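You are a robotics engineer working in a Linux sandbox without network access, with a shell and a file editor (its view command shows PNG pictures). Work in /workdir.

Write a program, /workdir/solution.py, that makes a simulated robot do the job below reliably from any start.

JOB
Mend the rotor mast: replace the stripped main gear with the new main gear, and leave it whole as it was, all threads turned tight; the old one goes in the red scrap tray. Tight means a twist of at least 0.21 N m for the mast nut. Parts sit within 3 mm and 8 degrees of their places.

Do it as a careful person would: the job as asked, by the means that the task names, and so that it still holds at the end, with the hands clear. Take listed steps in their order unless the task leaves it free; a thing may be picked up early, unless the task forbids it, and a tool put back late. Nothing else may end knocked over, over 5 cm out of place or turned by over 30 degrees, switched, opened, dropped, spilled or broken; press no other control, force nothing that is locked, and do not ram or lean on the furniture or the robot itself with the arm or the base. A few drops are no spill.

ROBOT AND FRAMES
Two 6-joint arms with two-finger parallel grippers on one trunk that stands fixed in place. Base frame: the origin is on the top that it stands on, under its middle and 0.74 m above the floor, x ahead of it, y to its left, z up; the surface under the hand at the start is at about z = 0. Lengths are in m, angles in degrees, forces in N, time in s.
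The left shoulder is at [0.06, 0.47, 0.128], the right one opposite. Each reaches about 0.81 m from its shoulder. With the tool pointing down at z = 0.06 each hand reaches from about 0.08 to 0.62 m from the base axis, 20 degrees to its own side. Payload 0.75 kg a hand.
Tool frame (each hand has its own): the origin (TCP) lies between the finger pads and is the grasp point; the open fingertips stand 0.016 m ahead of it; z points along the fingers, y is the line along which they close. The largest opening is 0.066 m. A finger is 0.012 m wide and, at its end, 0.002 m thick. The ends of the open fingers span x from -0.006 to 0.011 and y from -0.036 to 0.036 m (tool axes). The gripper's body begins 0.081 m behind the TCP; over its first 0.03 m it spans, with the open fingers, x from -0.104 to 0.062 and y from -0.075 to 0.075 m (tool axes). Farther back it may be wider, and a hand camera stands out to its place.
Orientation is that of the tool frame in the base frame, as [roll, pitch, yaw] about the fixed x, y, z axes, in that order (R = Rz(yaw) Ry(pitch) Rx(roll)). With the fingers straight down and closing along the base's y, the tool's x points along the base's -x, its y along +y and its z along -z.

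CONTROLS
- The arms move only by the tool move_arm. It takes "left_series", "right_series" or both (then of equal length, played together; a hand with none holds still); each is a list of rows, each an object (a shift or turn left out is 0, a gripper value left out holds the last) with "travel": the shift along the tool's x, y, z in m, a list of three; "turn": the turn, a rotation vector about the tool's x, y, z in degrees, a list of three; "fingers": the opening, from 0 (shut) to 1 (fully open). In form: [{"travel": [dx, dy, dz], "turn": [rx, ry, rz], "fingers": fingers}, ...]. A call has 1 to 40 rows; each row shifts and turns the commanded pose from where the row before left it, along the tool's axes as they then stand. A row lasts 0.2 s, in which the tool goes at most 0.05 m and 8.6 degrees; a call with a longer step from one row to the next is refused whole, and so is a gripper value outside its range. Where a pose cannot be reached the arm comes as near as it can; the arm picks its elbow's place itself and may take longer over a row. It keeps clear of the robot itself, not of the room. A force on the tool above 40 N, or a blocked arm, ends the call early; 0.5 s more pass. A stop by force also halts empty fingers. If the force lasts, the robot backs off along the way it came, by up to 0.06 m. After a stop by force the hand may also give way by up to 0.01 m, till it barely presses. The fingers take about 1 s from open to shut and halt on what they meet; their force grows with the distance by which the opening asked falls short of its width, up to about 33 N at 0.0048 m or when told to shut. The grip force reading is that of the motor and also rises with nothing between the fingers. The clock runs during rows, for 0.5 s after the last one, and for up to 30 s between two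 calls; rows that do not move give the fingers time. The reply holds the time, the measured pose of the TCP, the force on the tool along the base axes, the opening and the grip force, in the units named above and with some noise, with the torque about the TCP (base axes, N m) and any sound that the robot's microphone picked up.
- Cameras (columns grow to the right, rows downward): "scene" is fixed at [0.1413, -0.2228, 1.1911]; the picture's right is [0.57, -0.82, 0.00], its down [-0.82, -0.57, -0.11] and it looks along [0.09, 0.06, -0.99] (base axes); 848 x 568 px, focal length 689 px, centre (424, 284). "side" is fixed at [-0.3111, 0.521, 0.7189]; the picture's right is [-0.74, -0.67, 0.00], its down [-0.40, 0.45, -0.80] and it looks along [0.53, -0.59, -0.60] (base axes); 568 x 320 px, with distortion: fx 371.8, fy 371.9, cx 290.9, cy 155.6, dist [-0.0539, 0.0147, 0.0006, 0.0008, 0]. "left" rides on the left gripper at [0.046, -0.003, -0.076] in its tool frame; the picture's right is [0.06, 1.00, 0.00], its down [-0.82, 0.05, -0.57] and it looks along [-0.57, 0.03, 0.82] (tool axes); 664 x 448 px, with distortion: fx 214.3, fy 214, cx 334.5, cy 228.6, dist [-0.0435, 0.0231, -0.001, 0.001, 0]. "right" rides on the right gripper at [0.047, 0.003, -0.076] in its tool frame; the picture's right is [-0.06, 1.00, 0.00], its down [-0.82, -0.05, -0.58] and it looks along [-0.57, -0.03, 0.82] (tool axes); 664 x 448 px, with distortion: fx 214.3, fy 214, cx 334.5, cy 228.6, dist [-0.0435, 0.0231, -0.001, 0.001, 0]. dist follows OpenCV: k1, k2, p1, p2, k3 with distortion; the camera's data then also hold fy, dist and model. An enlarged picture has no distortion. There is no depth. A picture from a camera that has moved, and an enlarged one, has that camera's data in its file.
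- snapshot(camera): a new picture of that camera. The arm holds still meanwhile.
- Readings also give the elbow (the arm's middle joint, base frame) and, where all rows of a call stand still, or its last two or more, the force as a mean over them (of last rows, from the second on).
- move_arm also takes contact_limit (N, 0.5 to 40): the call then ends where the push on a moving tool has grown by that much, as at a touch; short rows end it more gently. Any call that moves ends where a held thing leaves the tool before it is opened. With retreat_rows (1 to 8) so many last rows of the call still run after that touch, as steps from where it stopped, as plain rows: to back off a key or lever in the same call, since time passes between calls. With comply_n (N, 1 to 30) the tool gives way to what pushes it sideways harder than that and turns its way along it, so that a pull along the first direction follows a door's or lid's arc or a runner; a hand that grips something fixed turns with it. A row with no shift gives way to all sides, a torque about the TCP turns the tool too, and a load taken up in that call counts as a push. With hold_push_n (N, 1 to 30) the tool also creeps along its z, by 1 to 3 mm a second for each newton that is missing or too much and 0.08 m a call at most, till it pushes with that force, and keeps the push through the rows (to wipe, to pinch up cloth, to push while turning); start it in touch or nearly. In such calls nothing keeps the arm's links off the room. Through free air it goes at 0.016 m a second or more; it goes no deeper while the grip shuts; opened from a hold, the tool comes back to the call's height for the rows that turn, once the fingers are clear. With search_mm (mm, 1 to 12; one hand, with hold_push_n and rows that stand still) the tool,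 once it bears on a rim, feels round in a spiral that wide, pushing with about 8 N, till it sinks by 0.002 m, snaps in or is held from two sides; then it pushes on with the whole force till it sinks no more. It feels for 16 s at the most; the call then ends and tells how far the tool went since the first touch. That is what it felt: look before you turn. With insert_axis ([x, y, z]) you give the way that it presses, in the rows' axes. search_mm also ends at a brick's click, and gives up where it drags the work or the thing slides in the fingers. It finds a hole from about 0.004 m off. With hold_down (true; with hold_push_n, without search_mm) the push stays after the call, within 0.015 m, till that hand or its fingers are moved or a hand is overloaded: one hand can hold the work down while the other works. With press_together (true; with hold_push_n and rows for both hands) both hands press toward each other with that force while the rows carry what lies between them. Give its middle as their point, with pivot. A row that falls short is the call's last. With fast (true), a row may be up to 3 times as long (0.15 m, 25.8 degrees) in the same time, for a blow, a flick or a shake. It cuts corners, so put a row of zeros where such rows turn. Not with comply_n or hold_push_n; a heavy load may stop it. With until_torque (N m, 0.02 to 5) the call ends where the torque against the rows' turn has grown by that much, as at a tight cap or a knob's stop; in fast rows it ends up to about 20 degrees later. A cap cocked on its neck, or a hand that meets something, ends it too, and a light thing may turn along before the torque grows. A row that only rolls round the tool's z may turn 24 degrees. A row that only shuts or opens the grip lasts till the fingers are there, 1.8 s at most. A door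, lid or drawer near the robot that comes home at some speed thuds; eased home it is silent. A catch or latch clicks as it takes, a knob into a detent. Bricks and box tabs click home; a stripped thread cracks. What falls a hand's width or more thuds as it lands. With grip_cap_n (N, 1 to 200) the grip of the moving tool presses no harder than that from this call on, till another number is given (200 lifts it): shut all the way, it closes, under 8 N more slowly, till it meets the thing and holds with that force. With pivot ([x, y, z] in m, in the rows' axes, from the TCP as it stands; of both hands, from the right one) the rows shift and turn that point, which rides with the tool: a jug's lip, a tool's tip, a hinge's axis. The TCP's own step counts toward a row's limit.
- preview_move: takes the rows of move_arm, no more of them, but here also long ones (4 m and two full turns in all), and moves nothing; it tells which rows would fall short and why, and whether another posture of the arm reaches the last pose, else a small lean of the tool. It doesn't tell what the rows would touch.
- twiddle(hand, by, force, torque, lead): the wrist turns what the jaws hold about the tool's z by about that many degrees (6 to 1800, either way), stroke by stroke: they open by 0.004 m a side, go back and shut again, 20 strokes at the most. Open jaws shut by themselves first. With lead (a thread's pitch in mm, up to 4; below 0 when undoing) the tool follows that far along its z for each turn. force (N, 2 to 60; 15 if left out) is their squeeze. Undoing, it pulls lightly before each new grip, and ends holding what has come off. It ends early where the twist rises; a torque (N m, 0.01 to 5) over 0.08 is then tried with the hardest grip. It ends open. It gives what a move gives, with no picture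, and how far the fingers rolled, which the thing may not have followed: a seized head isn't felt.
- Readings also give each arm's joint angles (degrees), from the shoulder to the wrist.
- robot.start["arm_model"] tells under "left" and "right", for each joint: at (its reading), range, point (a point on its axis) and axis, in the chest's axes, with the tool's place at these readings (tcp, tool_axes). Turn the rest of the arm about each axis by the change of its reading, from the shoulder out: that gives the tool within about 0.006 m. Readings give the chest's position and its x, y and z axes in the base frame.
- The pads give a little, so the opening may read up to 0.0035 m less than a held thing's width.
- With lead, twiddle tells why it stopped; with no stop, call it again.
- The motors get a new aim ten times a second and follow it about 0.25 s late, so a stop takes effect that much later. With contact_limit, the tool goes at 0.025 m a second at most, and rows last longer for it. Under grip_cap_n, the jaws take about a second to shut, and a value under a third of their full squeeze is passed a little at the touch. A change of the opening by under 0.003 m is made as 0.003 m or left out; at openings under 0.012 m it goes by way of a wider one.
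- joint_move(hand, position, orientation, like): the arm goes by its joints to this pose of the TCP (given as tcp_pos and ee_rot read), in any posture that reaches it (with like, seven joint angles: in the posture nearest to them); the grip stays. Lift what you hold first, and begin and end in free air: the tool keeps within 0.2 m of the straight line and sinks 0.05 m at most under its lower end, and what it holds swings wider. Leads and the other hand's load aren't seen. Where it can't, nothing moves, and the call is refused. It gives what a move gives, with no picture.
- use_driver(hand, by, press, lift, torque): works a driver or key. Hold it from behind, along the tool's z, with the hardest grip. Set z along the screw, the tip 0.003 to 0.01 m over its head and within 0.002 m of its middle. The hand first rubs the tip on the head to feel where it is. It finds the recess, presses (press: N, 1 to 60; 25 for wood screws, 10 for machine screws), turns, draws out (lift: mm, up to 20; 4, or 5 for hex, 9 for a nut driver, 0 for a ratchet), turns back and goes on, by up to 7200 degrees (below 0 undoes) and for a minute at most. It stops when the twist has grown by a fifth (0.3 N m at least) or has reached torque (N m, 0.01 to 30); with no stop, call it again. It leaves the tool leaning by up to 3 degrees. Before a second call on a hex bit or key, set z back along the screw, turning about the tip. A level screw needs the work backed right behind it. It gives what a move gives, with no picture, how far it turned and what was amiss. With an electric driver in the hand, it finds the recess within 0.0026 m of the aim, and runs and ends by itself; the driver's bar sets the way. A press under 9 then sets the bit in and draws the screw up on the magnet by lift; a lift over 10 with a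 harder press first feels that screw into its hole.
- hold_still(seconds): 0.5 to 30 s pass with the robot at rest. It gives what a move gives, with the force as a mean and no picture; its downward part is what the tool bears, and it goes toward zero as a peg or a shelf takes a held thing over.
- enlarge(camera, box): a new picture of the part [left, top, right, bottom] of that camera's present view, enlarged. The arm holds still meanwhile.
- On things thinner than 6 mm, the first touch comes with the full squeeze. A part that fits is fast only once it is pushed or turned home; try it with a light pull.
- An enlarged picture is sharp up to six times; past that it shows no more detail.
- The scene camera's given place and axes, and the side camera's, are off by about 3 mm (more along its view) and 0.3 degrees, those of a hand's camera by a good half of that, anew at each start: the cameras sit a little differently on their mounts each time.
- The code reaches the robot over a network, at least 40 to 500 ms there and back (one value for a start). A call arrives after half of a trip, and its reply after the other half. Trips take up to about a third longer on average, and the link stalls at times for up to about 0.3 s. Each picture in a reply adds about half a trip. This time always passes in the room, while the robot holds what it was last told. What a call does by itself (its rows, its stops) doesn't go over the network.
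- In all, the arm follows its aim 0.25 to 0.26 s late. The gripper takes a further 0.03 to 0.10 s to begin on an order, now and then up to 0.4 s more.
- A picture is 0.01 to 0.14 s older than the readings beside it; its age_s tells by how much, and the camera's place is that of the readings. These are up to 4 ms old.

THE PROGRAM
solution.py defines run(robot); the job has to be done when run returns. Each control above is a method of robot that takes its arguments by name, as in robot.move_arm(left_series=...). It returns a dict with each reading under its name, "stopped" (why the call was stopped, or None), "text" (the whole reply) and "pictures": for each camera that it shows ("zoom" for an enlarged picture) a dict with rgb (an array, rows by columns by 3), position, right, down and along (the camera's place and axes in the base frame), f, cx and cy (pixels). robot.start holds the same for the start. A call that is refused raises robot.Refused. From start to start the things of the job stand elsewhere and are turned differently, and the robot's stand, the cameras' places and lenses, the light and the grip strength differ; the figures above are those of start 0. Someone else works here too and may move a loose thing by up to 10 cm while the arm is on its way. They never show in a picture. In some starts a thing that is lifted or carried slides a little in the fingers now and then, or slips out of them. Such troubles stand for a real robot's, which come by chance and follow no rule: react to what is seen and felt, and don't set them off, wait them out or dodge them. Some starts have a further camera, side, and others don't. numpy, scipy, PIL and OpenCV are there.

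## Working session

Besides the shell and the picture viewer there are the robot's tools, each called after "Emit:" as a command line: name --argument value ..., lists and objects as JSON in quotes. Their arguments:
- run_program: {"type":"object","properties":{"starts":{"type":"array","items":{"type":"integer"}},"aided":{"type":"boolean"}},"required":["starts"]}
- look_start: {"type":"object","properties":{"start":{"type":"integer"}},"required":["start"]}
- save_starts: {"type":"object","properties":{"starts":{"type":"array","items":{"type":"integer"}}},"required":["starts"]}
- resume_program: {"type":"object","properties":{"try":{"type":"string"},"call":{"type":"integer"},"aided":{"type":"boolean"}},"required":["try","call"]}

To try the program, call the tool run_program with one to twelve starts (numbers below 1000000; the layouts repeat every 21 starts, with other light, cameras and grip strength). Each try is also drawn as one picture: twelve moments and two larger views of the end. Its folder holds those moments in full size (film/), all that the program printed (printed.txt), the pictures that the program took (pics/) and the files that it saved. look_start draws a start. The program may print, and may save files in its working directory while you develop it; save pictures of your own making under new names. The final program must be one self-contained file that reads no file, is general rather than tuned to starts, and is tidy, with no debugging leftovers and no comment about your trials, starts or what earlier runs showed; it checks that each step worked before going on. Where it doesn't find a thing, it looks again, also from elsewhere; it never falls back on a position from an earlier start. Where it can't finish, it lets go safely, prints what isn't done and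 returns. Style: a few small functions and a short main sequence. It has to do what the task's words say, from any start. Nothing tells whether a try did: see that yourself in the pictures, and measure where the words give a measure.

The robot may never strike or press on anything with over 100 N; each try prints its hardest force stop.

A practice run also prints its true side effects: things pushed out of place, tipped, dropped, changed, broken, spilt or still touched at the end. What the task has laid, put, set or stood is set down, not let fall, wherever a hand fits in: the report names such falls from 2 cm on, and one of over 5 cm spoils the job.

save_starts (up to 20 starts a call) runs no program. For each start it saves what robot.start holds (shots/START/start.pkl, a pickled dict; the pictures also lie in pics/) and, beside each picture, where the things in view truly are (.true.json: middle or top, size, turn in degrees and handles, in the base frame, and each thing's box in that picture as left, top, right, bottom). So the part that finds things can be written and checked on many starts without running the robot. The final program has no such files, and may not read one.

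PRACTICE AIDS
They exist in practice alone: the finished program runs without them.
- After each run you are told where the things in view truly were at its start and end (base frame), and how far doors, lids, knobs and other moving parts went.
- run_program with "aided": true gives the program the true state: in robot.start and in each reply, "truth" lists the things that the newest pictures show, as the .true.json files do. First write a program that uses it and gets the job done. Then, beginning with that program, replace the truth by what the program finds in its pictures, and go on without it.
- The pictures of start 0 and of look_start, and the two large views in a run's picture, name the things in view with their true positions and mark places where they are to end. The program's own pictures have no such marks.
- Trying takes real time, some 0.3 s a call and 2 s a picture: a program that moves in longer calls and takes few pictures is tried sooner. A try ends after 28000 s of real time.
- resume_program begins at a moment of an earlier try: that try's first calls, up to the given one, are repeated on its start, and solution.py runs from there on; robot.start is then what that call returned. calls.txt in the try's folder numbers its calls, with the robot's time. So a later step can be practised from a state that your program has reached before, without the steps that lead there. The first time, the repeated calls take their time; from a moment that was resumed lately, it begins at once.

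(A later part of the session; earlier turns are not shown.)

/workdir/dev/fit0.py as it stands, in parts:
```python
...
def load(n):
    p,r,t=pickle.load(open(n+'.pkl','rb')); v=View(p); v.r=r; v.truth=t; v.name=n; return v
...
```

```bash
cd /workdir; cat dev/lib.py; cat dev/fit1.py | head -80; python -c "
import pickle
s=pickle.load(open('shots/1/start.pkl','rb'))
print(s.keys()); import pprint; pprint.pprint(s['arm_model']); print({k:v for k,v in s['pictures']['right'].items() if k!='rgb'})"
```

```text
import numpy as np, pickle, time
from scipy.spatial.transform import Rotation as Rot
from PIL import Image
np.set_printoptions(precision=4,suppress=True,linewidth=200)
def tool(heading,tilt=0):
    # z leans forward along heading, -x (bracket) forward/up
    return (Rot.from_euler('z',heading,degrees=True)*Rot.from_euler('y',-tilt,degrees=True)).as_matrix()@np.diag([-1.,1,-1])
def rv(R): return Rot.from_matrix(R).as_rotvec(degrees=True)
def Rv(v): return Rot.from_rotvec(v,degrees=True).as_matrix()
class Dev:
    def __init__(s,robot):
        s.r=robot; s.last=robot.start; s.log=[]; s.n=0
        s.cmd={h:s.pose(h) for h in('left','right')} if 'left_tcp_pos' in s.last else {}
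    def pose(s,h):
        return np.array(s.last[h+'_tcp_pos']),Rot.from_euler('xyz',s.last[h+'_ee_rot'],degrees=True).as_matrix()
    def call(s,name,**k):
        t=time.time()
        r=getattr(s.r,name)(**k); s.n+=1
        if 'left_tcp_pos' in r: s.last=r
        s.log.append((name,k,{a:b for a,b in r.items() if a!='pictures'},time.time()-t))
        return r
    def save(s): pickle.dump(s.log,open('log.pkl','wb'))
    def show(s,h,tag=''):
        p,R=s.pose(h); c,C=s.cmd[h]; r=s.last
        print(f"[{s.n}] {tag} t={r['t']} p={p} err={np.round((p-c)*1000,1)} rot={np.round(rv(R@C.T),1)} F={r[h+'_wrist_force']} M={r[h+'_moment']} w={r[h+'_width']} g={r[h+'_finger_force']} stop={r['stopped']}")
    def rows(s,h,p,R,step=0.03,ang=7,fingers=None,tail=0):
        c,C=s.cmd[h]; p=np.array(p,float)
        w=rv(C.T@R); n=max(1,int(np.ceil(max(np.linalg.norm(p-c)/step,np.linalg.norm(w)/ang))))
        rows=[]
        for i in range(n):
            Ci=C@Rv(w*i/n)
            rows.append({'travel':(Ci.T@(p-c)/n).tolist(),'turn':(w/n).tolist()})
        if fingers is not None: rows[0]['fingers']=fingers
        rows+=[{'travel':[0,0,0]}]*tail
        s.cmd[h]=(p,R)
        return rows
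    def go(s,h,p,R=None,step=0.03,fingers=None,tail=0,tag='',**k):
        if R is None: R=s.cmd[h][1]
        rows=s.rows(h,p,R,step,fingers=fingers,tail=tail)
        for i in range(0,len(rows),40):
            r=s.call('move_arm',**{h+'_series':rows[i:i+40]},**k)
            if r['stopped']: break
        s.show(h,tag); return r
    def zoom(s,cam,box,name=None):
        r=s.call('enlarge',camera=cam,box=[int(b) for b in box]); p=r['pictures']['zoom']
        if name: s.keep(p,name,r)
        return p
    def snap(s,cam,name=None):
        r=s.call('snapshot',camera=cam); p=r['pictures'][cam]
        if name: s.keep(p,name,r)
        return p
    def keep(s,p,name,r=None):
        Image.fromarray(p['rgb']).save(name+'.png')
        pickle.dump((dict(p),{a:b for a,b in s.last.items() if a!='pictures'},(r or {}).get('truth')),open(name+'.pkl','wb'))
def proj(p,X):
    d=np.atleast_2d(X)-p['position']
    x,y,z=d@p['right'],d@p['down'],d@p['along']
    return np.c_[p['cx']+p['f']*x/z,p['cy']+p['f']*y/z]
def fk(m,q,chest=np.array([0,0,0.128])):
    R=np.eye(3); t=np.zeros(3); ax=[];pt=[]
    for a,p,q0,qi in zip(m['axis'],m['point'],m['at'],q):
        a=np.array(a);p=np.array(p)
        ax.append(R@a); pt.append(R@p+t+chest)
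        if not a.any(): continue
        Q=Rv(a/np.linalg.norm(a)*(qi-q0))
        t=t+R@(p-Q@p); R=R@Q
    P=R@np.array(m['tcp'])+t+chest
    J=np.array([np.r_[np.cross(a,P-p),a] for a,p in zip(ax,pt)]).T
    return P,R@np.array(m['tool_axes']).T,J
from fit0 import *
from scipy.ndimage import gaussian_filter1d
def twist(x):
    return T(x[:3],Rot.from_rotvec(x[3:]).as_matrix())
class Shape:
    """cyl: (r,z0,z1); box: (lo,hi); edges: dict name->array"""
    def __init__(s,edges,cyls=(),boxes=(),sides=None):
        s.edges=edges; s.cyls=list(cyls); s.boxes=list(boxes); s.sides=s.cyls if sides is None else sides
    def outline(s,eye):
        E=dict(s.edges)
        d=np.hypot(*eye[:2]); a0=np.arctan2(eye[1],eye[0])
        for i,(r,z0,z1) in enumerate(s.sides):
            if d>r*1.2:
                L=[]
                for sg in(-1,1):
                    a=a0+sg*np.arccos(r/d); x,y=r*np.cos(a),r*np.sin(a)
                    L.append(seg((x,y,z0),(x,y,z1),max(2,int((z1-z0)/0.002))))
                E[f'side{i}']=np.vstack(L)
        return E
    def hides(s,eye,P,gap=3e-4):
        D=P-eye; hid=np.zeros(len(P),bool)
        D=np.where(abs(D)<1e-9,1e-9,D)
        for r,z0,z1 in s.cyls:
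            a=(D[:,:2]**2).sum(1); b=D[:,:2]@eye[:2]; c=eye[:2]@eye[:2]-(r-gap)**2
            q=np.sqrt(np.maximum(b*b-a*c,0))
            tz=np.sort(np.c_[(z0+gap-eye[2])/D[:,2],(z1-gap-eye[2])/D[:,2]],1)
            hid|=np.maximum(np.maximum((-b-q)/a,tz[:,0]),0)<np.minimum(np.minimum((-b+q)/a,tz[:,1]),1)
        for lo,hi in s.boxes:
            t=np.sort(np.stack([(np.add(lo,gap)-eye)/D,(np.subtract(hi,gap)-eye)/D]),0)
            hid|=np.maximum(t[0].max(1),0)<np.minimum(t[1].min(1),1)
        return hid
def samples(v,shape,A,others=(),only=None):
    """A: part pose in read frame."""
    eye=(inv(A)@v.pose)[:3,3]
    O=shape.outline(eye)
    if only: O={k:e for k,e in O.items() if k in only}
    E=np.vstack(list(O.values())); N=np.concatenate([[k]*len(e) for k,e in O.items()])
    ok=~shape.hides(eye,E[:,:3])
    for sh,B in others:
        ok&=~sh.hides((inv(B)@v.pose)[:3,3],ap(inv(B)@A,E[:,:3]))
    X=ap(inv(v.pose)@A,E[:,:3]); uv=v.project(X)
    ok&=(X[:,2]>0.02)&(np.hypot(X[:,0],X[:,1])<2.2*X[:,2])&(uv>2).all(1)&(uv<[v.w-3,v.h-3]).all(1)
    return E[ok],N[ok]
def match(v,E,N,A,reach):
    C=inv(v.pose)@A
    uv=v.project(ap(C,E[:,:3])); t=v.project(ap(C,E[:,:3]+1e-4*E[:,3:]))-uv
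    t/=np.linalg.norm(t,axis=1)[:,None]+1e-12; n=np.c_[-t[:,1],t[:,0]]
    s=np.arange(-reach-2,reach+2.01,0.5)
    prof=0
    for k in(-1.5,0,1.5):
        Q=(uv+k*t)[:,None]+s[None,:,None]*n[:,None]
        prof=prof+cv2.remap(v.img,Q[...,0].astype('f'),Q[...,1].astype('f'),cv2.INTER_LINEAR,borderMode=cv2.BORDER_REPLICATE)/3
    G=np.gradient(prof,axis=1)*2
    g=np.linalg.norm(G,axis=2)
    m=np.char.startswith(N,'mat')
    g[m]=np.maximum(0,G[m,:,0]-G[m,:,2])*2
    peak=np.zeros_like(g,bool); peak[:,1:-1]=(g[:,1:-1]>=g[:,:-2])&(g[:,1:-1]>g[:,2:])&(g[:,1:-1]>4)
    sc=np.where(peak&(abs(s)<=reach),np.sqrt(np.minimum(g,40))*np.exp(-(s/reach)**2),0)
    i=sc.argmax(1).clip(1,len(s)-2); r=np.arange(len(E)); ok=sc.max(1)>0
    a,b,c=g[r,i-1],g[r,i],g[r,i+1]
    d=s[i]+0.25*(a-c)/np.minimum(a-2*b+c,-1e-6)*ok
    return uv,n,d,ok*np.minimum(b/12,1)
def fit(views,shape,A0,sig=(0.01,5),reaches=(12,6,3,2),others=(),only=None,A=None,pivot=(0,0,0)):
    S=np.r_[np.broadcast_to(sig[0],3),np.radians(np.broadcast_to(sig[1],3))]
    A=A0.copy() if A is None else A; Pv=T(pivot)
    for reach in reaches:
        EN=[samples(v,shape,A,others,only) for v in views]
        for it in range(3):
            Js=[];ds=[];ws=[]
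            for v,(E,N) in zip(views,EN):
                if len(E)==0: continue
                uv,n,d,w=match(v,E,N,A,reach)
                C=inv(v.pose)@A
                Js.append(np.stack([((v.project(ap(C@Pv@twist(e*1e-5)@inv(Pv),E[:,:3]))-uv)*n).sum(1)/1e-5 for e in np.eye(6)],1)); ds.append(d); ws.append(w)
            J,d,w=np.vstack(Js),np.concatenate(ds),np.concatenate(ws)
            Dl=inv(Pv)@inv(A0)@A@Pv; x0=np.r_[Dl[:3,3],Rot.from_matrix(Dl[:3,:3]).as_rotvec()]
            x=np.zeros(6)
            for c in (reach/2,reach/3,reach/4,reach/4):
                W=w/(1+((d-J@x)/c)**2)**2/max(c,1)**2
                H=J.T@(J*W[:,None])+np.diag(1/S**2)
dict_keys(['stopped', 'text', 't', 'left_tcp_pos', 'left_ee_rot', 'left_wrist_force', 'left_moment', 'left_width', 'left_finger_force', 'left_joint angles', 'left_elbow', 'right_tcp_pos', 'right_ee_rot', 'right_wrist_force', 'right_moment', 'right_width', 'right_finger_force', 'right_joint angles', 'right_elbow', 'chest position', 'chest axes', 'pictures', 'arm_model'])
{'left': {'at': [-0.13, -1.98, 0.0, 77.29, 0.1, 105.36, -0.22],
          'axis': [[0.0, 0.0, -1.0],
                   [-0.0023, 1.0, 0.0],
                   [0.0, 0.0, 0.0],
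                   [-0.0023, 1.0, 0.0],
                   [-0.9673, -0.0023, -0.2536],
                   [-0.0019, 1.0, -0.0016],
                   [0.0117, 0.0016, 0.9999]],
          'point': [[0.06, 0.47, -0.048],
                    [0.06, 0.47, 0.0],
                    [0.06, 0.47, 0.0],
                    [0.1091, 0.4701, 0.3019],
                    [0.3026, 0.4706, 0.3526],
                    [0.3993, 0.4708, 0.378],
                    [0.3981, 0.4706, 0.2733]],
          'range': [[-175.0, 175.0],
                    [-104.0, 70.0],
                    [0.0, 0.0],
                    [2.0, 178.0],
                    [-175.0, 175.0],
                    [-105.0, 126.0],
                    [-175.0, 175.0]],
          'slides': [False, False, False, False, False, False, False],
          'tcp': [0.3971, 0.4705, 0.1783],
          'tool_axes': [[-0.9999, 0.0012, 0.0109],
                        [0.0012, 1.0, -0.0017],
                        [-0.0109, -0.0016, -0.9999]]},
 'right': {'at': [37.26, -5.12, 0.0, 79.86, 0.07, 105.82, 37.14],
           'axis': [[0.0, 0.0, 1.0],
                    [-0.6054, 0.7959, 0.0],
                    [0.0, 0.0, 0.0],
                    [-0.6054, 0.7959, 0.0],
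                    [0.7679, 0.5841, 0.2631],
                    [-0.6057, 0.7957, 0.0012],
                    [-0.0086, -0.005, -1.0]],
           'point': [[0.06, -0.47, -0.048],
                     [0.06, -0.47, 0.0],
                     [0.06, -0.47, 0.0],
                     [0.0859, -0.4503, 0.3042],
                     [0.2395, -0.3335, 0.3568],
                     [0.3163, -0.2751, 0.3831],
                     [0.3154, -0.2756, 0.2783]],
           'range': [[-175.0, 175.0],
                     [-104.0, 70.0],
                     [0.0, 0.0],
                     [2.0, 178.0],
                     [-175.0, 175.0],
                     [-105.0, 126.0],
                     [-175.0, 175.0]],
           'slides': [False, False, False, False, False, False, False],
           'tcp': [0.3146, -0.2761, 0.1833],
           'tool_axes': [[-1.0, -0.0015, 0.0078],
                         [-0.0016, 1.0, -0.005],
                         [-0.0078, -0.005, -1.0]]}}
{'position': array([ 0.2683, -0.2745,  0.3874]), 'right': array([ 0.0589,  0.9983, -0.0045]), 'down': array([ 0.8214, -0.046 ,  0.5684]), 'along': array([ 0.5673, -0.0372, -0.8226]), 'f': 214.3, 'cx': 334.5, 'cy': 228.6, 'fy': 214.0, 'dist': array([-0.0435,  0.0231, -0.001 ,  0.001 ,  0.    ]), 'model': 'radial', 'age_s': 0.023}
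```

View /workdir/start0/pics/000_scene.png

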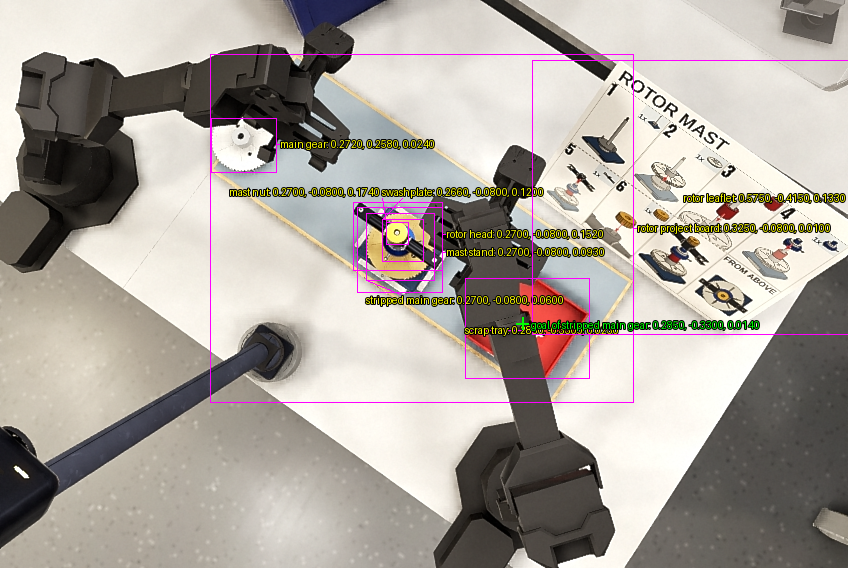

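View /workdir/start0/pics/000_side.png

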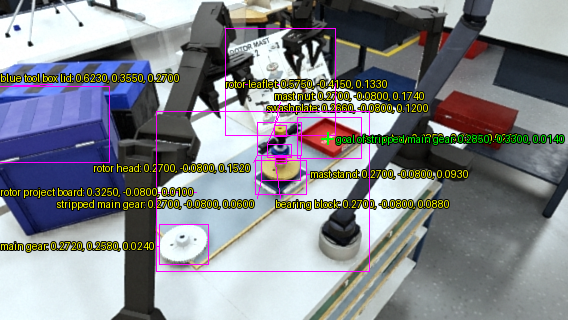

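```bash
cd /workdir; ls runs/011_start1 runs/012_start1 runs/010_start1; cat runs/012_start1/printed.txt | cut -c1-220 | head -60; cat dev/mont.py
```

```text
runs/010_start1:
L.st
R.st
a.S
a.pkl
a.png
a_z.S
a_z.pkl
a_z.png
b.S
b.pkl
b.png
b_z.S
b_z.pkl
b_z.png
c.S
c.pkl
c.png
c_z.S
c_z.pkl
c_z.png
calls.txt
film
film.png
l.S
l.pkl
l.png
l_z.S
l_z.pkl
l_z.png
log.pkl
o0.S
o0.pkl
o0.png
o1.S
o1.pkl
o1.png
o2.S
o2.pkl
o2.png
o3.S
o3.pkl
o3.png
o4.S
o4.pkl
o4.png
o5.S
o5.pkl
o5.png
o6.S
o6.pkl
o6.png
obs.S
obs.pkl
obs.png
pics
printed.txt
solution.py

runs/011_start1:
R.st
b1.S
b1.pkl
b1.png
b1_z.S
b1_z.pkl
b1_z.png
b2.S
b2.pkl
b2.png
b2_z.S
b2_z.pkl
b2_z.png
b3.S
b3.pkl
b3.png
b4.S
b4.pkl
b4.png
b5.S
b5.pkl
b5.png
b6.S
b6.pkl
b6.png
b7.S
b7.pkl
b7.png
b8.S
b8.pkl
b8.png
b9.S
b9.pkl
b9.png
calls.txt
film
film.png
log.pkl
n1.S
n1.pkl
n1.png
n2.S
n2.pkl
n2.png
n2_z.S
n2_z.pkl
n2_z.png
n3.S
n3.pkl
n3.png
n4.S
n4.pkl
n4.png
n5.S
n5.pkl
n5.png
n6.S
n6.pkl
n6.png
obs.S
obs.pkl
obs.png
pics
printed.txt
r1.S
r1.pkl
r1.png
r1_z.S
r1_z.pkl
r1_z.png
r2.S
r2.pkl
r2.png
r2_z.S
r2_z.pkl
r2_z.png
r3.S
r3.pkl
r3.png
r4.S
r4.pkl
r4.png
r5.S
r5.pkl
r5.png
r6.S
r6.pkl
r6.png
r7.S
r7.pkl
r7.png
r8.S
r8.pkl
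r8.png
r9.S
r9.pkl
r9.png
s1.S
s1.pkl
s1.png
s1_z.S
s1_z.pkl
s1_z.png
s2.S
s2.pkl
s2.png
s2_z.S
s2_z.pkl
s2_z.png
s3.S
s3.pkl
s3.png
s4.S
s4.pkl
s4.png
s5.S
s5.pkl
s5.png
s6.S
s6.pkl
s6.png
s7.S
s7.pkl
s7.png
s8.S
s8.pkl
s8.png
s9.S
s9.pkl
s9.png
solution.py

runs/012_start1:
R.st
R2.st
calls.txt
e1.S
e1.pkl
e1.png
e1_z.S
e1_z.pkl
e1_z.png
e2.S
e2.pkl
e2.png
e2_z.S
e2_z.pkl
e2_z.png
e3.S
e3.pkl
e3.png
e3_z.S
e3_z.pkl
e3_z.png
film
film.png
g1.S
g1.pkl
g1.png
g1_z.S
g1_z.pkl
g1_z.png
g2.S
g2.pkl
g2.png
g2_z.S
g2_z.pkl
g2_z.png
g3.S
g3.pkl
g3.png
g3_z.S
g3_z.pkl
g3_z.png
g4.S
g4.pkl
g4.png
g5.S
g5.pkl
g5.png
g6.S
g6.pkl
g6.png
g7.S
g7.pkl
g7.png
log.pkl
o1.S
o1.pkl
o1.png
o140.S
o140.pkl
o140.png
o2.S
o2.pkl
o2.png
o225.S
o225.pkl
o225.png
o3.S
o3.pkl
o3.png
o90.S
o90.pkl
o90.png
obs.S
obs.pkl
obs.png
pics
printed.txt
side.pkl
side.png
solution.py
[2]  x1 err=[-1.9 -0.9  3.5] [ 0.   0.1 -0.3] at=[ -3.   -3.  223.8] F=[-0.5, 1.1, 2.6] w=0.0529 g=0.1 Mz=0.01 q5,6=[50.8  2.7]  
   look g1 score 256/335 shift [ 0.8 -1.8  1.1] [-0.45 -1.25 -0.4 ] sd [0.21 0.23 0.43]
[5]  x1 err=[1.1 0.8 0.3] [ 0.3 -0.2  0.2] at=[ -0.1  -1.2 140.7] F=[0.4, 1.7, 2.8] w=0.0529 g=0.0 Mz=0.0 q5,6=[34.4  0.2]  
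   look g2 score 223/330 shift [-5.4  3.5 -0.6] [0.22 0.15 0.52] sd [0.14 0.14 0.18]
[11]  x3 err=[-0.3 -0.2 -1.5] [ 0.1  0.3 -0.4] at=[-1.3 -2.3 98.8] F=[0.5, 2.6, -2.4] w=0.0529 g=0.1 Mz=0.02 q5,6=[27.3  0.4]  
   look g3 score 216/343 shift [-2.2  1.7  1. ] [-0.09  0.21  0.22] sd [0.11 0.12 0.11]
[20]  x6 err=[1.2 1.1 2.2] [ 0.4 -0.3 -0.2] at=[-0.1 -0.8 79.6] F=[-1.3, -4.1, -0.6] w=0.0529 g=0.0 Mz=-0.01 q5,6=[22.3  0.9]  
[25] grip 0 at=[-0.1 -0.1 80.1] F=[-0.1, -3.0, 1.7] w=0.0313 g=23.5 Mz=0.02 q5,6=[22.2  0.1]  
[27]  x1 err=[-0.   1.2 -4.9] [-0.3  0.  -0.1] at=[-1.  -1.  95.4] F=[3.3, 7.5, -9.4] w=0.0313 g=23.7 Mz=0.0 q5,6=[26.5  0.7]  
   TRUE stripped main gear=[270, -81, 76],y-90,t0 mast stand=[270, -80, 93],y-90,t0
[30]  x1 err=[-3.3  0.9 -2.3] [-0.2  0.3  0.2] at=[ -4.3  -1.4 147.9] F=[3.5, 8.6, -9.5] w=0.0313 g=23.9 Mz=0.02 q5,6=[36.6  1. ]  
   TRUE stripped main gear=[269, -83, 128],y-90,t1 mast stand=[270, -82, 94],y-90,t1
[33]  x1 err=[-0.1 -3.3  0.4] [-0.2 -0.1  0.1] at=[ -1.   -5.4 235.8] F=[0.5, 0.5, -4.9] w=0.0313 g=23.5 Mz=-0.03 q5,6=[53.   0.1]  
   TRUE stripped main gear=[278, -90, 216],y-91,t1 mast stand=[270, -81, 93],y-90,t0
[37]  x1 err=[-0.6  1.7  3. ] [ 1.1 -0.1  0.1] at=[  12.5 -249.9  238.3] F=[3.8, 2.3, 0.7] w=0.0313 g=23.7 Mz=-0.03 q5,6=[ 62.7 -24.1]  
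[38]  x1 err=[-0.  -2.   0.2] [ 0.1  0.2 -0. ] at=[  13.5 -253.6   80.6] F=[0.1, -0.8, 2.0] w=0.0313 g=23.5 Mz=0.03 q5,6=[ 28.4 -38.6]  
   TRUE stripped main gear=[267, -336, 53],y-107,t1
[41]  x1 err=[ 7.8  3.8 12.2] [ 1.2 -2.2 -0.3] at=[  20.3 -247.    52.8] F=[-4.0, -5.5, 22.8] w=0.0313 g=24.1 Mz=0.13 q5,6=[ 16.7 -55.1]  
   TRUE stripped main gear=[274, -327, 28],y-112,t0
[43] grip 0.8 at=[  19.7 -248.7   48.7] F=[-0.3, -0.9, 12.0] w=0.052 g=0.1 Mz=-0.02 q5,6=[ 16.4 -55.9]  
[44]  x1 err=[-1.9  2.3 -8.2] [-0.7  1.4  0.4] at=[  11.7 -249.7  202. ] F=[1.3, 0.4, -4.0] w=0.0533 g=0.0 Mz=0.02 q5,6=[ 57.8 -23.7]  
   TRUE stripped main gear=[269, -324, 28],y-114,t0
[46]  x1 err=[-1.3 -2.5 -3.9] [-0.9 -0.   0.1] at=[ -2.1 -34.8 226.5] F=[-2.7, -4.0, -2.7] w=0.0533 g=0.2 Mz=-0.03 q5,6=[51.8 -2.6]  
   look e1 score 371/453 shift [ 5.9 -4.5 -0.6] [-0.15 -0.23 -0.72] sd [0.46 0.42 0.32]
[49]  x1 err=[-0.1  0.6  0.6] [-0.2 -0.  -0.2] at=[ -0.2 -19.4 220.6] F=[-4.1, -5.6, -3.2] w=0.0533 g=0.0 Mz=-0.02 q5,6=[ 92.6 -28.3]  
   look e2 score 495/643 shift [ 1.4 -1.8 -0.1] [ 0.33  0.95 -0.04] sd [0.56 0.4  0.18]
[52]  x1 err=[0.2 1.2 1.1] [-0.1  0.1  0.2] at=[-31.  -60.8 111.4] F=[2.9, 5.4, 0.1] w=0.0533 g=0.1 Mz=-0.02 q5,6=[27.5  2.4]  
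   look e3 score 349/596 shift [-7.8  6.9  0.3] [-0.18 -0.85  0.79] sd [0.18 0.18 0.19]
import sys
from PIL import Image
out=sys.argv[1]; n=int(sys.argv[2]); sc=float(sys.argv[3]); fs=sys.argv[4:]
ims=[Image.open(f).convert('RGB') for f in fs]
ims=[i.resize((int(i.width*sc),int(i.height*sc)),Image.LANCZOS) for i in ims]
w=max(i.width for i in ims);h=max(i.height for i in ims)
W=Image.new('RGB',(w*n,h*((len(ims)+n-1)//n)))
for k,i in enumerate(ims): W.paste(i,(w*(k%n),h*(k//n)))
W.save(out)
```

```bash
cd /workdir; cat runs/010_start1/printed.txt | cut -c1-200 | head -70; cat runs/011_start1/printed.txt | cut -c1-200 | head -90
```

```text
[1]  x1 err=[-0.3 -0.9 -2.4] [ 0.9 -0.1  0.2] at=[ 29.7 379.1 297.6] F=[0.7, -0.3, 2.3] w=0.0661 g=0.0 Mz=0.02 q5,6=[102.7  -4. ]  
[2]  x1 err=[ 0.9  2.5 -2.4] [0.7 0.1 0.1] at=[ 80.9 242.5 167.6] F=[-3.8, 4.1, -1.6] w=0.0661 g=0.1 Mz=-0.07 q5,6=[ 68.9 -88.4]  
   mount [0.4 2.5 0.4] 124 160 [ 46.9  -4.1 -75.3]
   look l score 487/839 shift [ 1.5 -2.3  7.5] [-1.73  2.4   4.04] sd [0.3  0.39 0.27]
[7]  x1 err=[ 0.2 -0.8 -3.5] [-0.7  0.2 -0.3] at=[  0.2  -0.8 256.5] F=[-3.6, -6.1, -4.1] w=0.0661 g=0.0 Mz=-0.02 q5,6=[102.8 -28. ]  
   mount [-1.93  0.87  3.52] 118 160 [ 49.4   2.9 -79.2]
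   look a score 570/711 shift [-1.6  4.3 -0.8] [-1.39 -1.91  2.78] sd [0.11 0.14 0.18]
[13]  x2 err=[ 0.3 -0.2 -0.2] [-0.  -0.1  0.1] at=[  0.4  -0.2 214.8] F=[4.1, 7.0, 2.8] w=0.0661 g=0.1 Mz=-0.02 q5,6=[ 92.6 -26.8]  
   look b score 481/607 shift [-0.6 -0.3  0.2] [ 0.1  -0.02  0.03] sd [0.07 0.12 0.13]
[17]  x2 err=[-0.   0.1  0.3] [ 0.6 -0.2 -0.1] at=[ -0.1   0.1 186.8] F=[0.2, -0.3, 1.7] w=0.0661 g=0.1 Mz=0.01 q5,6=[ 86.6 -26.8]  
   look c score 444/569 shift [-0.6  0.5 -0.9] [-0.18 -0.    0.22] sd [0.05 0.09 0.1 ]
[21] roll 192 at=[ -1.4   1.  182.4] F=[0.6, 1.6, 2.7] w=0.0461 g=0.1 Mz=0.03 q5,6=[ 86.6 164.4]  
[22]  x1 err=[ 0.8 -0.  -1. ] [-0.2  0.2 -0.5] at=[  0.8   0.  185.5] F=[0.3, -0.7, -3.8] w=0.0461 g=0.1 Mz=-0.03 q5,6=[ 87.2 164.6]  
[23] grip 0 at=[ -0.3   0.4 186.3] F=[0.1, 2.8, -3.3] w=0.0301 g=31.1 Mz=-0.02 q5,6=[ 87.4 164.4]  
[24] roll -329 at=[ -0.1   0.2 187.7] F=[1.8, 5.1, 0.6] w=0.0299 g=30.8 Mz=0.01 q5,6=[  87.5 -163.8]  
   TRUE rotor head=[270, -80, 153],y-90,t0 mast nut=[270, -80, 175],y-121,t0 mast stand=[270, -80, 93],y-90,t0
[27] grip 0.7 at=[ -0.1   0.2 188. ] F=[1.3, 2.1, -2.5] w=0.0459 g=0.1 Mz=0.01 q5,6=[  87.5 -164.7]  
[28] roll 330 at=[  0.5   0.2 189.5] F=[1.1, 1.8, -0.6] w=0.0459 g=0.0 Mz=0.0 q5,6=[ 87.5 164.3]  
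[30]  x2 err=[-0.4  0.1  0.3] [ 0.1 -0.  -0.1] at=[ -0.4   0.1 188. ] F=[-2.1, -4.1, -3.4] w=0.0459 g=0.1 Mz=-0.04 q5,6=[ 87.2 164.6]  
[31] grip 0 at=[ -0.5   0.  189.2] F=[-1.1, -2.7, -0.4] w=0.0304 g=14.3 Mz=-0.02 q5,6=[ 87.6 164.5]  
[32] roll -330 at=[ -0.7   0.1 190. ] F=[-3.3, -6.9, -0.1] w=0.0304 g=14.1 Mz=-0.06 q5,6=[  87.7 -164.2]  
   TRUE rotor head=[270, -80, 153],y-90,t0 mast nut=[270, -80, 176],y-150,t0 mast stand=[270, -80, 93],y-90,t0
[35] grip 0.7 at=[ -0.7   0.4 190.1] F=[-2.3, -4.5, -2.2] w=0.0464 g=0.1 Mz=-0.01 q5,6=[  87.7 -164.8]  
[36] roll 330 at=[ -0.9   2.2 191.2] F=[-0.4, -1.0, 0.0] w=0.0464 g=0.1 Mz=-0.05 q5,6=[ 87.5 164.2]  
[41]  x5 err=[0.4 0.2 0.5] [-0.1 -0.2 -0.2] at=[  0.3   0.2 189.3] F=[-3.0, -3.2, -3.0] w=0.0464 g=0.1 Mz=0.01 q5,6=[ 87.6 164.1]  
[42] grip 0 at=[ -0.4   0.3 190.8] F=[-2.7, -2.8, 1.1] w=0.0304 g=14.5 Mz=-0.01 q5,6=[ 87.9 164. ]  
[43] roll -329 at=[ -0.5   0.4 191.7] F=[-1.6, -1.1, 1.2] w=0.0302 g=14.9 Mz=-0.06 q5,6=[  87.9 -164.4]  
   TRUE rotor head=[270, -80, 153],y-90,t0 mast nut=[270, -80, 177],y180,t0 mast stand=[270, -80, 93],y-90,t0
[46] grip 0.7 at=[  0.3   0.1 191.8] F=[-0.6, -1.1, -0.3] w=0.0463 g=0.1 Mz=-0.03 q5,6=[  87.9 -164.9]  
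[47] roll 330 at=[  1.8   0.2 192.2] F=[-0.4, 0.2, 0.4] w=0.0463 g=0.0 Mz=-0.01 q5,6=[ 87.8 164.2]  
[51]  x4 err=[ 0.5  0.4 -0.6] [-0.  -0.1 -0. ] at=[  0.5   0.4 189.4] F=[2.7, 4.8, 2.8] w=0.0463 g=0.1 Mz=-0.01 q5,6=[ 87.7 164.3]  
[52] grip 0 at=[ -0.3   0.  188.9] F=[0.1, 0.1, -0.3] w=0.0304 g=14.8 Mz=-0.01 q5,6=[ 87.7 164.3]  
[53] roll -329 at=[ -0.7   0.1 189.9] F=[3.7, 5.2, 6.3] w=0.0304 g=14.0 Mz=-0.04 q5,6=[  87.7 -164.2]  
   TRUE rotor head=[270, -80, 153],y-90,t0 mast nut=[270, -80, 178],y149,t0 mast stand=[270, -80, 93],y-90,t0
[56] grip 0.7 at=[ -0.5  -0.2 189.7] F=[2.1, 4.5, 1.4] w=0.0464 g=0.0 Mz=-0.01 q5,6=[  87.6 -164.6]  
[57] roll 330 at=[  0.5  -0.8 189.2] F=[2.9, 3.7, 2.1] w=0.0464 g=0.0 Mz=0.0 q5,6=[ 87.5 164. ]  
[58]  x1 err=[-0.6 -0.8  1.4] [-0.2  0.1 -0.5] at=[ -0.6  -0.8 192.5] F=[-3.8, -7.0, -3.3] w=0.0464 g=0.0 Mz=-0.01 q5,6=[ 88.4 164.7]  
[59] grip 0 at=[ -0.5  -0.7 192.9] F=[-2.6, -7.3, -0.5] w=0.0304 g=13.7 Mz=0.02 q5,6=[ 88.5 164.7]  
[60] roll -330 at=[ -0.9   0.1 193.6] F=[-1.2, -3.5, 9.1] w=0.0302 g=14.2 Mz=-0.08 q5,6=[  88.9 -164.2]  
   TRUE rotor head=[270, -80, 153],y-90,t0 mast nut=[270, -80, 180],y120,t0 mast stand=[270, -80, 93],y-90,t0
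[63] grip 0.7 at=[ -0.7   0.6 193.6] F=[-1.1, -2.8, 0.6] w=0.0463 g=0.1 Mz=-0.01 q5,6=[  88.8 -164.7]  
[64] roll 330 at=[ -0.5   2.6 193.5] F=[1.2, 1.4, 2.0] w=0.0463 g=0.0 Mz=0.04 q5,6=[ 88.3 164.1]  
[67]  x3 err=[ 0.4 -0.5 -0.7] [-0.3  0.1  0.1] at=[  0.4  -0.5 191.6] F=[-1.0, -0.8, -3.6] w=0.0463 g=0.0 Mz=-0.01 q5,6=[ 88.4 163.8]  
[68] grip 0 at=[ -0.6   0.3 193.8] F=[1.5, 3.0, -2.4] w=0.0306 g=14.5 Mz=0.01 q5,6=[ 88.3 163.7]  
[69] roll -329 at=[ -0.4   0.4 194.8] F=[-0.8, 0.8, -1.2] w=0.0304 g=14.6 Mz=-0.05 q5,6=[  88.3 -164.1]  
   TRUE rotor head=[270, -80, 153],y-90,t0 mast nut=[270, -80, 181],y89,t0 mast stand=[270, -80, 93],y-90,t0
[72] grip 0.7 at=[ -0.3   0.3 195.1] F=[1.4, 3.3, -0.8] w=0.0464 g=0.1 Mz=-0.03 q5,6=[  88.3 -164.9]  
[73] roll 330 at=[  0.3  -0.7 196.4] F=[1.1, 2.2, -0.8] w=0.0464 g=0.1 Mz=0.02 q5,6=[ 88.4 164. ]  
[75]  x2 err=[-0.3  0.3 -0.7] [-0.1  0.   0.1] at=[ -0.3   0.2 192.7] F=[0.6, 1.0, 2.7] w=0.0464 g=0.1 Mz=0.0 q5,6=[ 88.3 164.1]  
[76] grip 0 at=[ -0.4   0.3 192.3] F=[0.1, 0.7, 6.7] w=0.0304 g=15.1 Mz=0.01 q5,6=[ 88.3 164. ]  
[77] roll -329 at=[ -0.7   0.7 192.3] F=[2.8, 2.8, 8.1] w=0.0304 g=15.0 Mz=-0.05 q5,6=[  88.2 -164.2]  
   TRUE rotor head=[270, -80, 153],y-90,t0 mast nut=[270, -79, 181],y59,t0 mast stand=[270, -80, 93],y-90,t0
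[80] grip 0.7 at=[ -1.    0.3 192.1] F=[-0.4, -0.2, 1.0] w=0.0464 g=0.1 Mz=0.01 q5,6=[  88.2 -164.9]  
[2]  x1 err=[-0.8 -0.1 -8.3] [-0.9  0.4  0.9] at=[ -0.5  -0.3 221.7] F=[-4.7, -7.2, -4.1] w=0.0304 g=15.1 Mz=0.0 q5,6=[  95.2 -165. ]  
   TRUE rotor head=[270, -80, 153],y-90,t0 mast nut=[271, -81, 211],y59,t1 mast stand=[270, -80, 93],y-90,t0
[5] roll 165 at=[  1.5  -0.4 221.8] F=[-2.9, -3.6, -2.2] w=0.0304 g=14.7 Mz=-0.01 q5,6=[95.9 -0.9]  
[6]  x1 err=[ 0.2 -0.5 -5.3] [-0.5 -0.  -0.6] at=[  0.4  -0.6 244.8] F=[-0.6, -0.6, -4.1] w=0.0304 g=15.2 Mz=-0.02 q5,6=[ 99.1 -26. ]  
   look n2 score 388/605 shift [ 1.5 -1.7  0.5] [ 0.21 -0.01 -0.24] sd [0.08 0.14 0.19]
[10]  x1 err=[-0.2  2.  -0.5] [1.1 0.4 0.4] at=[ 119.7 -148.   249.5] F=[5.0, 3.2, 1.1] w=0.0304 g=15.0 Mz=0.0 q5,6=[ 95.6 -53.1]  
[11]  x1 err=[2.2 1.9 3.7] [ 0.6 -0.5 -0.2] at=[ 121.9 -147.9   73.7] F=[0.4, 0.3, 1.4] w=0.0304 g=14.9 Mz=-0.03 q5,6=[ 63.  -52.8]  
   look n4 score 148/393 shift [-11.9  -7.5  -7.4] [-0.55  0.72  1.14] sd [0.65 0.57 0.37]
[14]  x2 err=[-0.3  0.4 -0.6] [ 0.1  0.  -0.2] at=[ 119.7 -149.6   35.4] F=[-5.8, -3.4, 0.1] w=0.0304 g=15.6 Mz=0.04 q5,6=[ 58.5 -51.8]  
[15]  x1 err=[1.3 1.1 1.1] [ 0.3 -0.1 -0.1] at=[ 121.2 -148.8   28.1] F=[-0.3, 0.3, 1.7] w=0.0304 g=14.7 Mz=-0.01 q5,6=[ 57.1 -52. ]  
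   TRUE mast nut=[391, -224, 17],y-79,t0
[17] grip 0.8 at=[ 120.7 -149.2   27.2] F=[-0.1, -0.1, 1.4] w=0.0524 g=0.1 Mz=-0.04 q5,6=[ 57.1 -52.2]  
[18]  x1 err=[ 0.4 -1.2 -3.6] [-0.5  0.4 -0.2] at=[ 120.6 -151.3   76.4] F=[0.1, -0.6, -3.7] w=0.0524 g=0.0 Mz=0.0 q5,6=[ 66.1 -51.7]  
   TRUE mast nut=[391, -224, 17],y-79,t0
[22]  x1 err=[-0.6 -0.2 -1.5] [ 0.2  0.  -0.3] at=[ 119.4 -150.3  238.5] F=[-3.5, -2.8, -4.5] w=0.0524 g=0.2 Mz=-0.02 q5,6=[ 94.6 -51.3]  
[23]  x1 err=[-1.5 -1.9  4.1] [-0.2 -0.7  0.1] at=[ -1.4  -1.8 244.1] F=[-4.2, -7.3, -5.5] w=0.0524 g=0.1 Mz=0.04 q5,6=[100.2 -26.1]  
   look r1 score 458/609 shift [12.8  8.2  7.2] [ 0.38 -0.84 -1.38] sd [0.1  0.11 0.19]
[27]  x2 err=[-1.   0.3  0.1] [0.2 0.1 0.3] at=[ -1.    0.3 179.1] F=[3.6, 8.5, 1.7] w=0.0524 g=0.0 Mz=0.02 q5,6=[ 85.8 -27.2]  
   look r2 score 378/511 shift [-2.3  1.2 -0. ] [0.08 0.06 0.55] sd [0.05 0.09 0.1 ]
[31]  x2 err=[ 0.1 -0.  -1.2] [ 0.1 -0.  -0.1] at=[  0.1  -0.  157.8] F=[-0.4, -1.1, 1.3] w=0.0524 g=0.1 Mz=-0.01 q5,6=[ 82.1 -26.7]  
[32] grip 0 at=[  0.8  -0.  157.2] F=[0.0, -0.9, 5.2] w=0.0313 g=17.9 Mz=0.0 q5,6=[ 82.  -26.7]  
[35]  x1 err=[ 0.2 -0.5 -7.4] [-0.7  0.6 -0.1] at=[  0.5  -0.7 203.6] F=[-1.4, -2.7, -5.0] w=0.0313 g=18.2 Mz=-0.05 q5,6=[ 91.8 -26.8]  
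   TRUE rotor head=[272, -82, 200],y-91,t1 mast stand=[270, -80, 93],y-90,t0
[40]  x1 err=[-2.1  1.8 -0.2] [-0.2  0.3  0.1] at=[117.9 -18.3 210.7] F=[-6.6, -8.0, -5.1] w=0.0313 g=17.4 Mz=0.01 q5,6=[ 98.7 -40. ]  
[41]  x1 err=[1.9 1.2 3.2] [ 0.3 -0.   0.1] at=[121.8 -18.6  64.2] F=[1.7, 0.7, 0.9] w=0.0313 g=18.2 Mz=-0.03 q5,6=[ 71.8 -40.8]  
[47]  x6 err=[-0.4 -1.  -1.4] [-0.2  0.3  0.1] at=[119.7 -21.1  36.6] F=[0.6, 1.2, -4.3] w=0.0313 g=17.4 Mz=-0.01 q5,6=[ 68.  -40.8]  
[48]  x1 err=[-0.8 -0.6  5.2] [-0.1 -0.1 -0.3] at=[119.1 -20.6  34.2] F=[-0.1, -1.3, 7.3] w=0.0313 g=18.3 Mz=-0.02 q5,6=[ 67.2 -40.1]  
   TRUE rotor head=[383, -104, 25],y-90,t0
[50] grip 0.8 at=[119.3 -20.2  33.4] F=[0.2, -0.3, 1.8] w=0.0533 g=0.1 Mz=-0.02 q5,6=[ 66.9 -40.1]  
[51]  x1 err=[-0.2 -1.4 -7.7] [-0.5  0.4  0. ] at=[120.2 -21.6  92.3] F=[0.3, -0.4, -4.3] w=0.0533 g=0.1 Mz=-0.03 q5,6=[ 77.2 -40.6]  
   TRUE rotor head=[383, -104, 25],y-90,t0
[55]  x1 err=[-2.1 -0.3  5.5] [ 0.3 -0.3  0. ] at=[117.7 -20.3 245.5] F=[-6.9, -7.2, -4.6] w=0.0533 g=0.1 Mz=0.0 q5,6=[105.3 -39.7]  
[56]  x1 err=[ 1.7  0.9 -2.3] [-0.3 -0.   0. ] at=[  1.7   0.9 237.8] F=[5.0, 7.4, 3.7] w=0.0412 g=0.1 Mz=0.02 q5,6=[ 97.9 -26.6]  
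   look s1 score 525/689 shift [ 1.2 -1.7 -0.2] [ 0.02  0.05 -0.45] sd [0.12 0.16 0.17]
[60]  x2 err=[-0.5  0.2 -0.7] [-0.1 -0.2  0.2] at=[ -0.5   0.1 159.3] F=[-1.2, -0.4, 0.2] w=0.0412 g=0.0 Mz=0.01 q5,6=[ 82.5 -27. ]  
   look s2 score 364/584 shift [-1.4  1.8 -0.9] [ 0.05 -0.01  0.64] sd [0.09 0.14 0.11]
[68]  x6 err=[0.6 0.3 1.1] [-0.  0.  0.] at=[  0.5   0.4 141.1] F=[-1.1, -0.7, -2.7] w=0.0412 g=0.1 Mz=-0.02 q5,6=[ 79.4 -26.7]  
[69] grip 0 at=[  0.9   2.1 141.8] F=[0.2, 3.4, 0.5] w=0.0182 g=17.2 Mz=0.03 q5,6=[ 78.9 -26.7]  
[72]  x1 err=[ 1.3  0.8 -1.1] [-0.2  0.1  0.1] at=[  1.3   0.8 226.9] F=[-3.3, -6.2, -5.3] w=0.0182 g=17.3 Mz=0.06 q5,6=[ 95.9 -26.6]  
   TRUE swashplate=[270, -83, 207],y-93,t1 mast stand=[270, -80, 93],y-90,t0
[77]  x1 err=[ 0.9  0.1 -3.7] [0.  0.3 0.3] at=[  41.  -119.9  224.3] F=[5.0, 5.3, 2.2] w=0.0182 g=17.6 Mz=0.02 q5,6=[89.7 48.6]  
[78]  x1 err=[0.8 0.8 2.9] [ 0.1 -0.1 -0. ] at=[  40.6 -119.1   80.9] F=[1.6, 0.2, 2.1] w=0.0182 g=17.2 Mz=0.0 q5,6=[62.5 48.8]  
[82]  x4 err=[-0.7 -0.2 -0.6] [-0.1  0.1 -0.2] at=[  39.4 -120.2   54.4] F=[-1.4, -0.6, -4.3] w=0.0182 g=16.9 Mz=0.01 q5,6=[57.9 48.9]  
[83]  x1 err=[0.4 0.2 6.5] [ 0.4 -0.3 -0.2] at=[  40.2 -119.6   52.5] F=[-1.3, -2.2, 14.1] w=0.0182 g=17.6 Mz=0.0 q5,6=[56.8 48.9]  
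   TRUE swashplate=[298, -195, 28],y178,t0
[85] grip 0.6 at=[  40.5 -117.1   49.8] F=[0.8, 3.9, 7.6] w=0.0383 g=0.0 Mz=0.0 q5,6=[55.9 48.8]  
[86]  x1 err=[-0.9 -2.9 -4.6] [-0.6  0.6  0.2] at=[  39.5 -123.1   95.4] F=[0.0, -0.9, -3.6] w=0.0391 g=0.0 Mz=0.01 q5,6=[66.1 48.5]  
   TRUE swashplate=[298, -196, 28],y178,t0
[90]  x1 err=[-0.5  0.3 -0.9] [-0.2  0.1  0.1] at=[  39.5 -119.8  239.1] F=[-0.1, 0.3, -3.1] w=0.0391 g=0.1 Mz=0.01 q5,6=[92.5 49.1]  
[91]  x1 err=[-0.1  0.5  4.6] [-0.  -0.6  0. ] at=[ -0.3   0.6 244.6] F=[-4.1, -7.5, -4.2] w=0.0531 g=0.0 Mz=0.01 q5,6=[ 98.7 -26.1]  
   look b1 score 507/627 shift [ 1.8 -1.7  0.8] [ 0.02 -0.12 -0.57] sd [0.19 0.24 0.18]
[94]  x1 err=[0.6 0.  1.8] [-0.  -0.2  0.1] at=[  0.6   0.1 123.8] F=[-0.2, 1.0, 2.5] w=0.0531 g=0.2 Mz=-0.01 q5,6=[ 76.4 -27. ]  
   look b2 score 298/465 shift [-3.4  3.2 -0.9] [-0.01  0.16  0.74] sd [0.09 0.11 0.13]
[97]  x1 err=[ 0.1  0.6 -0.9] [ 0.2 -0.1  0.2] at=[  0.1   0.6 101.1] F=[1.3, 1.4, 1.6] w=0.0531 g=0.0 Mz=0.05 q5,6=[ 72.2 -27. ]  
[98] grip 0 at=[ 0.1 -0.1 98.1] F=[-1.4, -1.1, 1.9] w=0.029 g=17.4 Mz=0.01 q5,6=[ 72.  -26.5]  
[101]  x1 err=[ 1.1  0.8 -5. ] [-0.6  0.3  0.1] at=[  1.2   0.8 213. ] F=[-2.7, -4.4, -3.8] w=0.029 g=17.7 Mz=-0.02 q5,6=[ 93.7 -26.7]  
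   TRUE bearing block=[274, -82, 205],y-90,t1 mast stand=[270, -80, 93],y-90,t0
[106]  x1 err=[-0.9  0.3  0.2] [ 0.1 -0.2  0.4] at=[ -40.9 -119.8  218.1] F=[3.4, 5.5, 3.2] w=0.029 g=16.9 Mz=0.0 q5,6=[87.  59.8]  
[107]  x1 err=[ 1.7 -0.8  3.6] [ 0.1 -0.2 -0.2] at=[ -38.4 -120.7   71.7] F=[1.3, 0.5, 3.2] w=0.029 g=17.9 Mz=0.01 q5,6=[58.4 59.8]  
[108]  x1 err=[ 0.5 -0.3 -0.4] [ 0.   0.4 -0.4] at=[ -39.5 -120.2   44.6] F=[1.2, -0.3, 2.4] w=0.029 g=17.0 Mz=0.02 q5,6=[53.4 59.5]  
[109]  x1 err=[-1.   0.5 -0.7] [-0.1 -0.1  0.1] at=[ -41.  -119.5   35.3] F=[1.0, 0.7, 2.5] w=0.029 g=17.8 Mz=0.0 q5,6=[51.4 59.9]  
   TRUE bearing block=[220, -195, 24],y-179,t0
[111] grip 0.8 at=[ -41.  -119.7   34. ] F=[-0.6, -0.6, 1.8] w=0.0529 g=0.1 Mz=-0.01 q5,6=[51.2 59.6]  
[112]  x1 err=[ 0.3 -1.5 -1.5] [-0.2 -0.1 -0.3] at=[ -39.5 -121.5   98.5] F=[0.0, -0.6, -4.1] w=0.0529 g=0.1 Mz=-0.01 q5,6=[64.  60.2]  
   TRUE bearing block=[220, -195, 24],y-179,t0
[116]  x1 err=[ 1.2  0.2 -0.8] [-0.2  0.2 -0.2] at=[ -38.8 -119.8  239.2] F=[-0.6, 0.2, -4.5] w=0.0529 g=0.0 Mz=0.05 q5,6=[91.4 60. ]  
```

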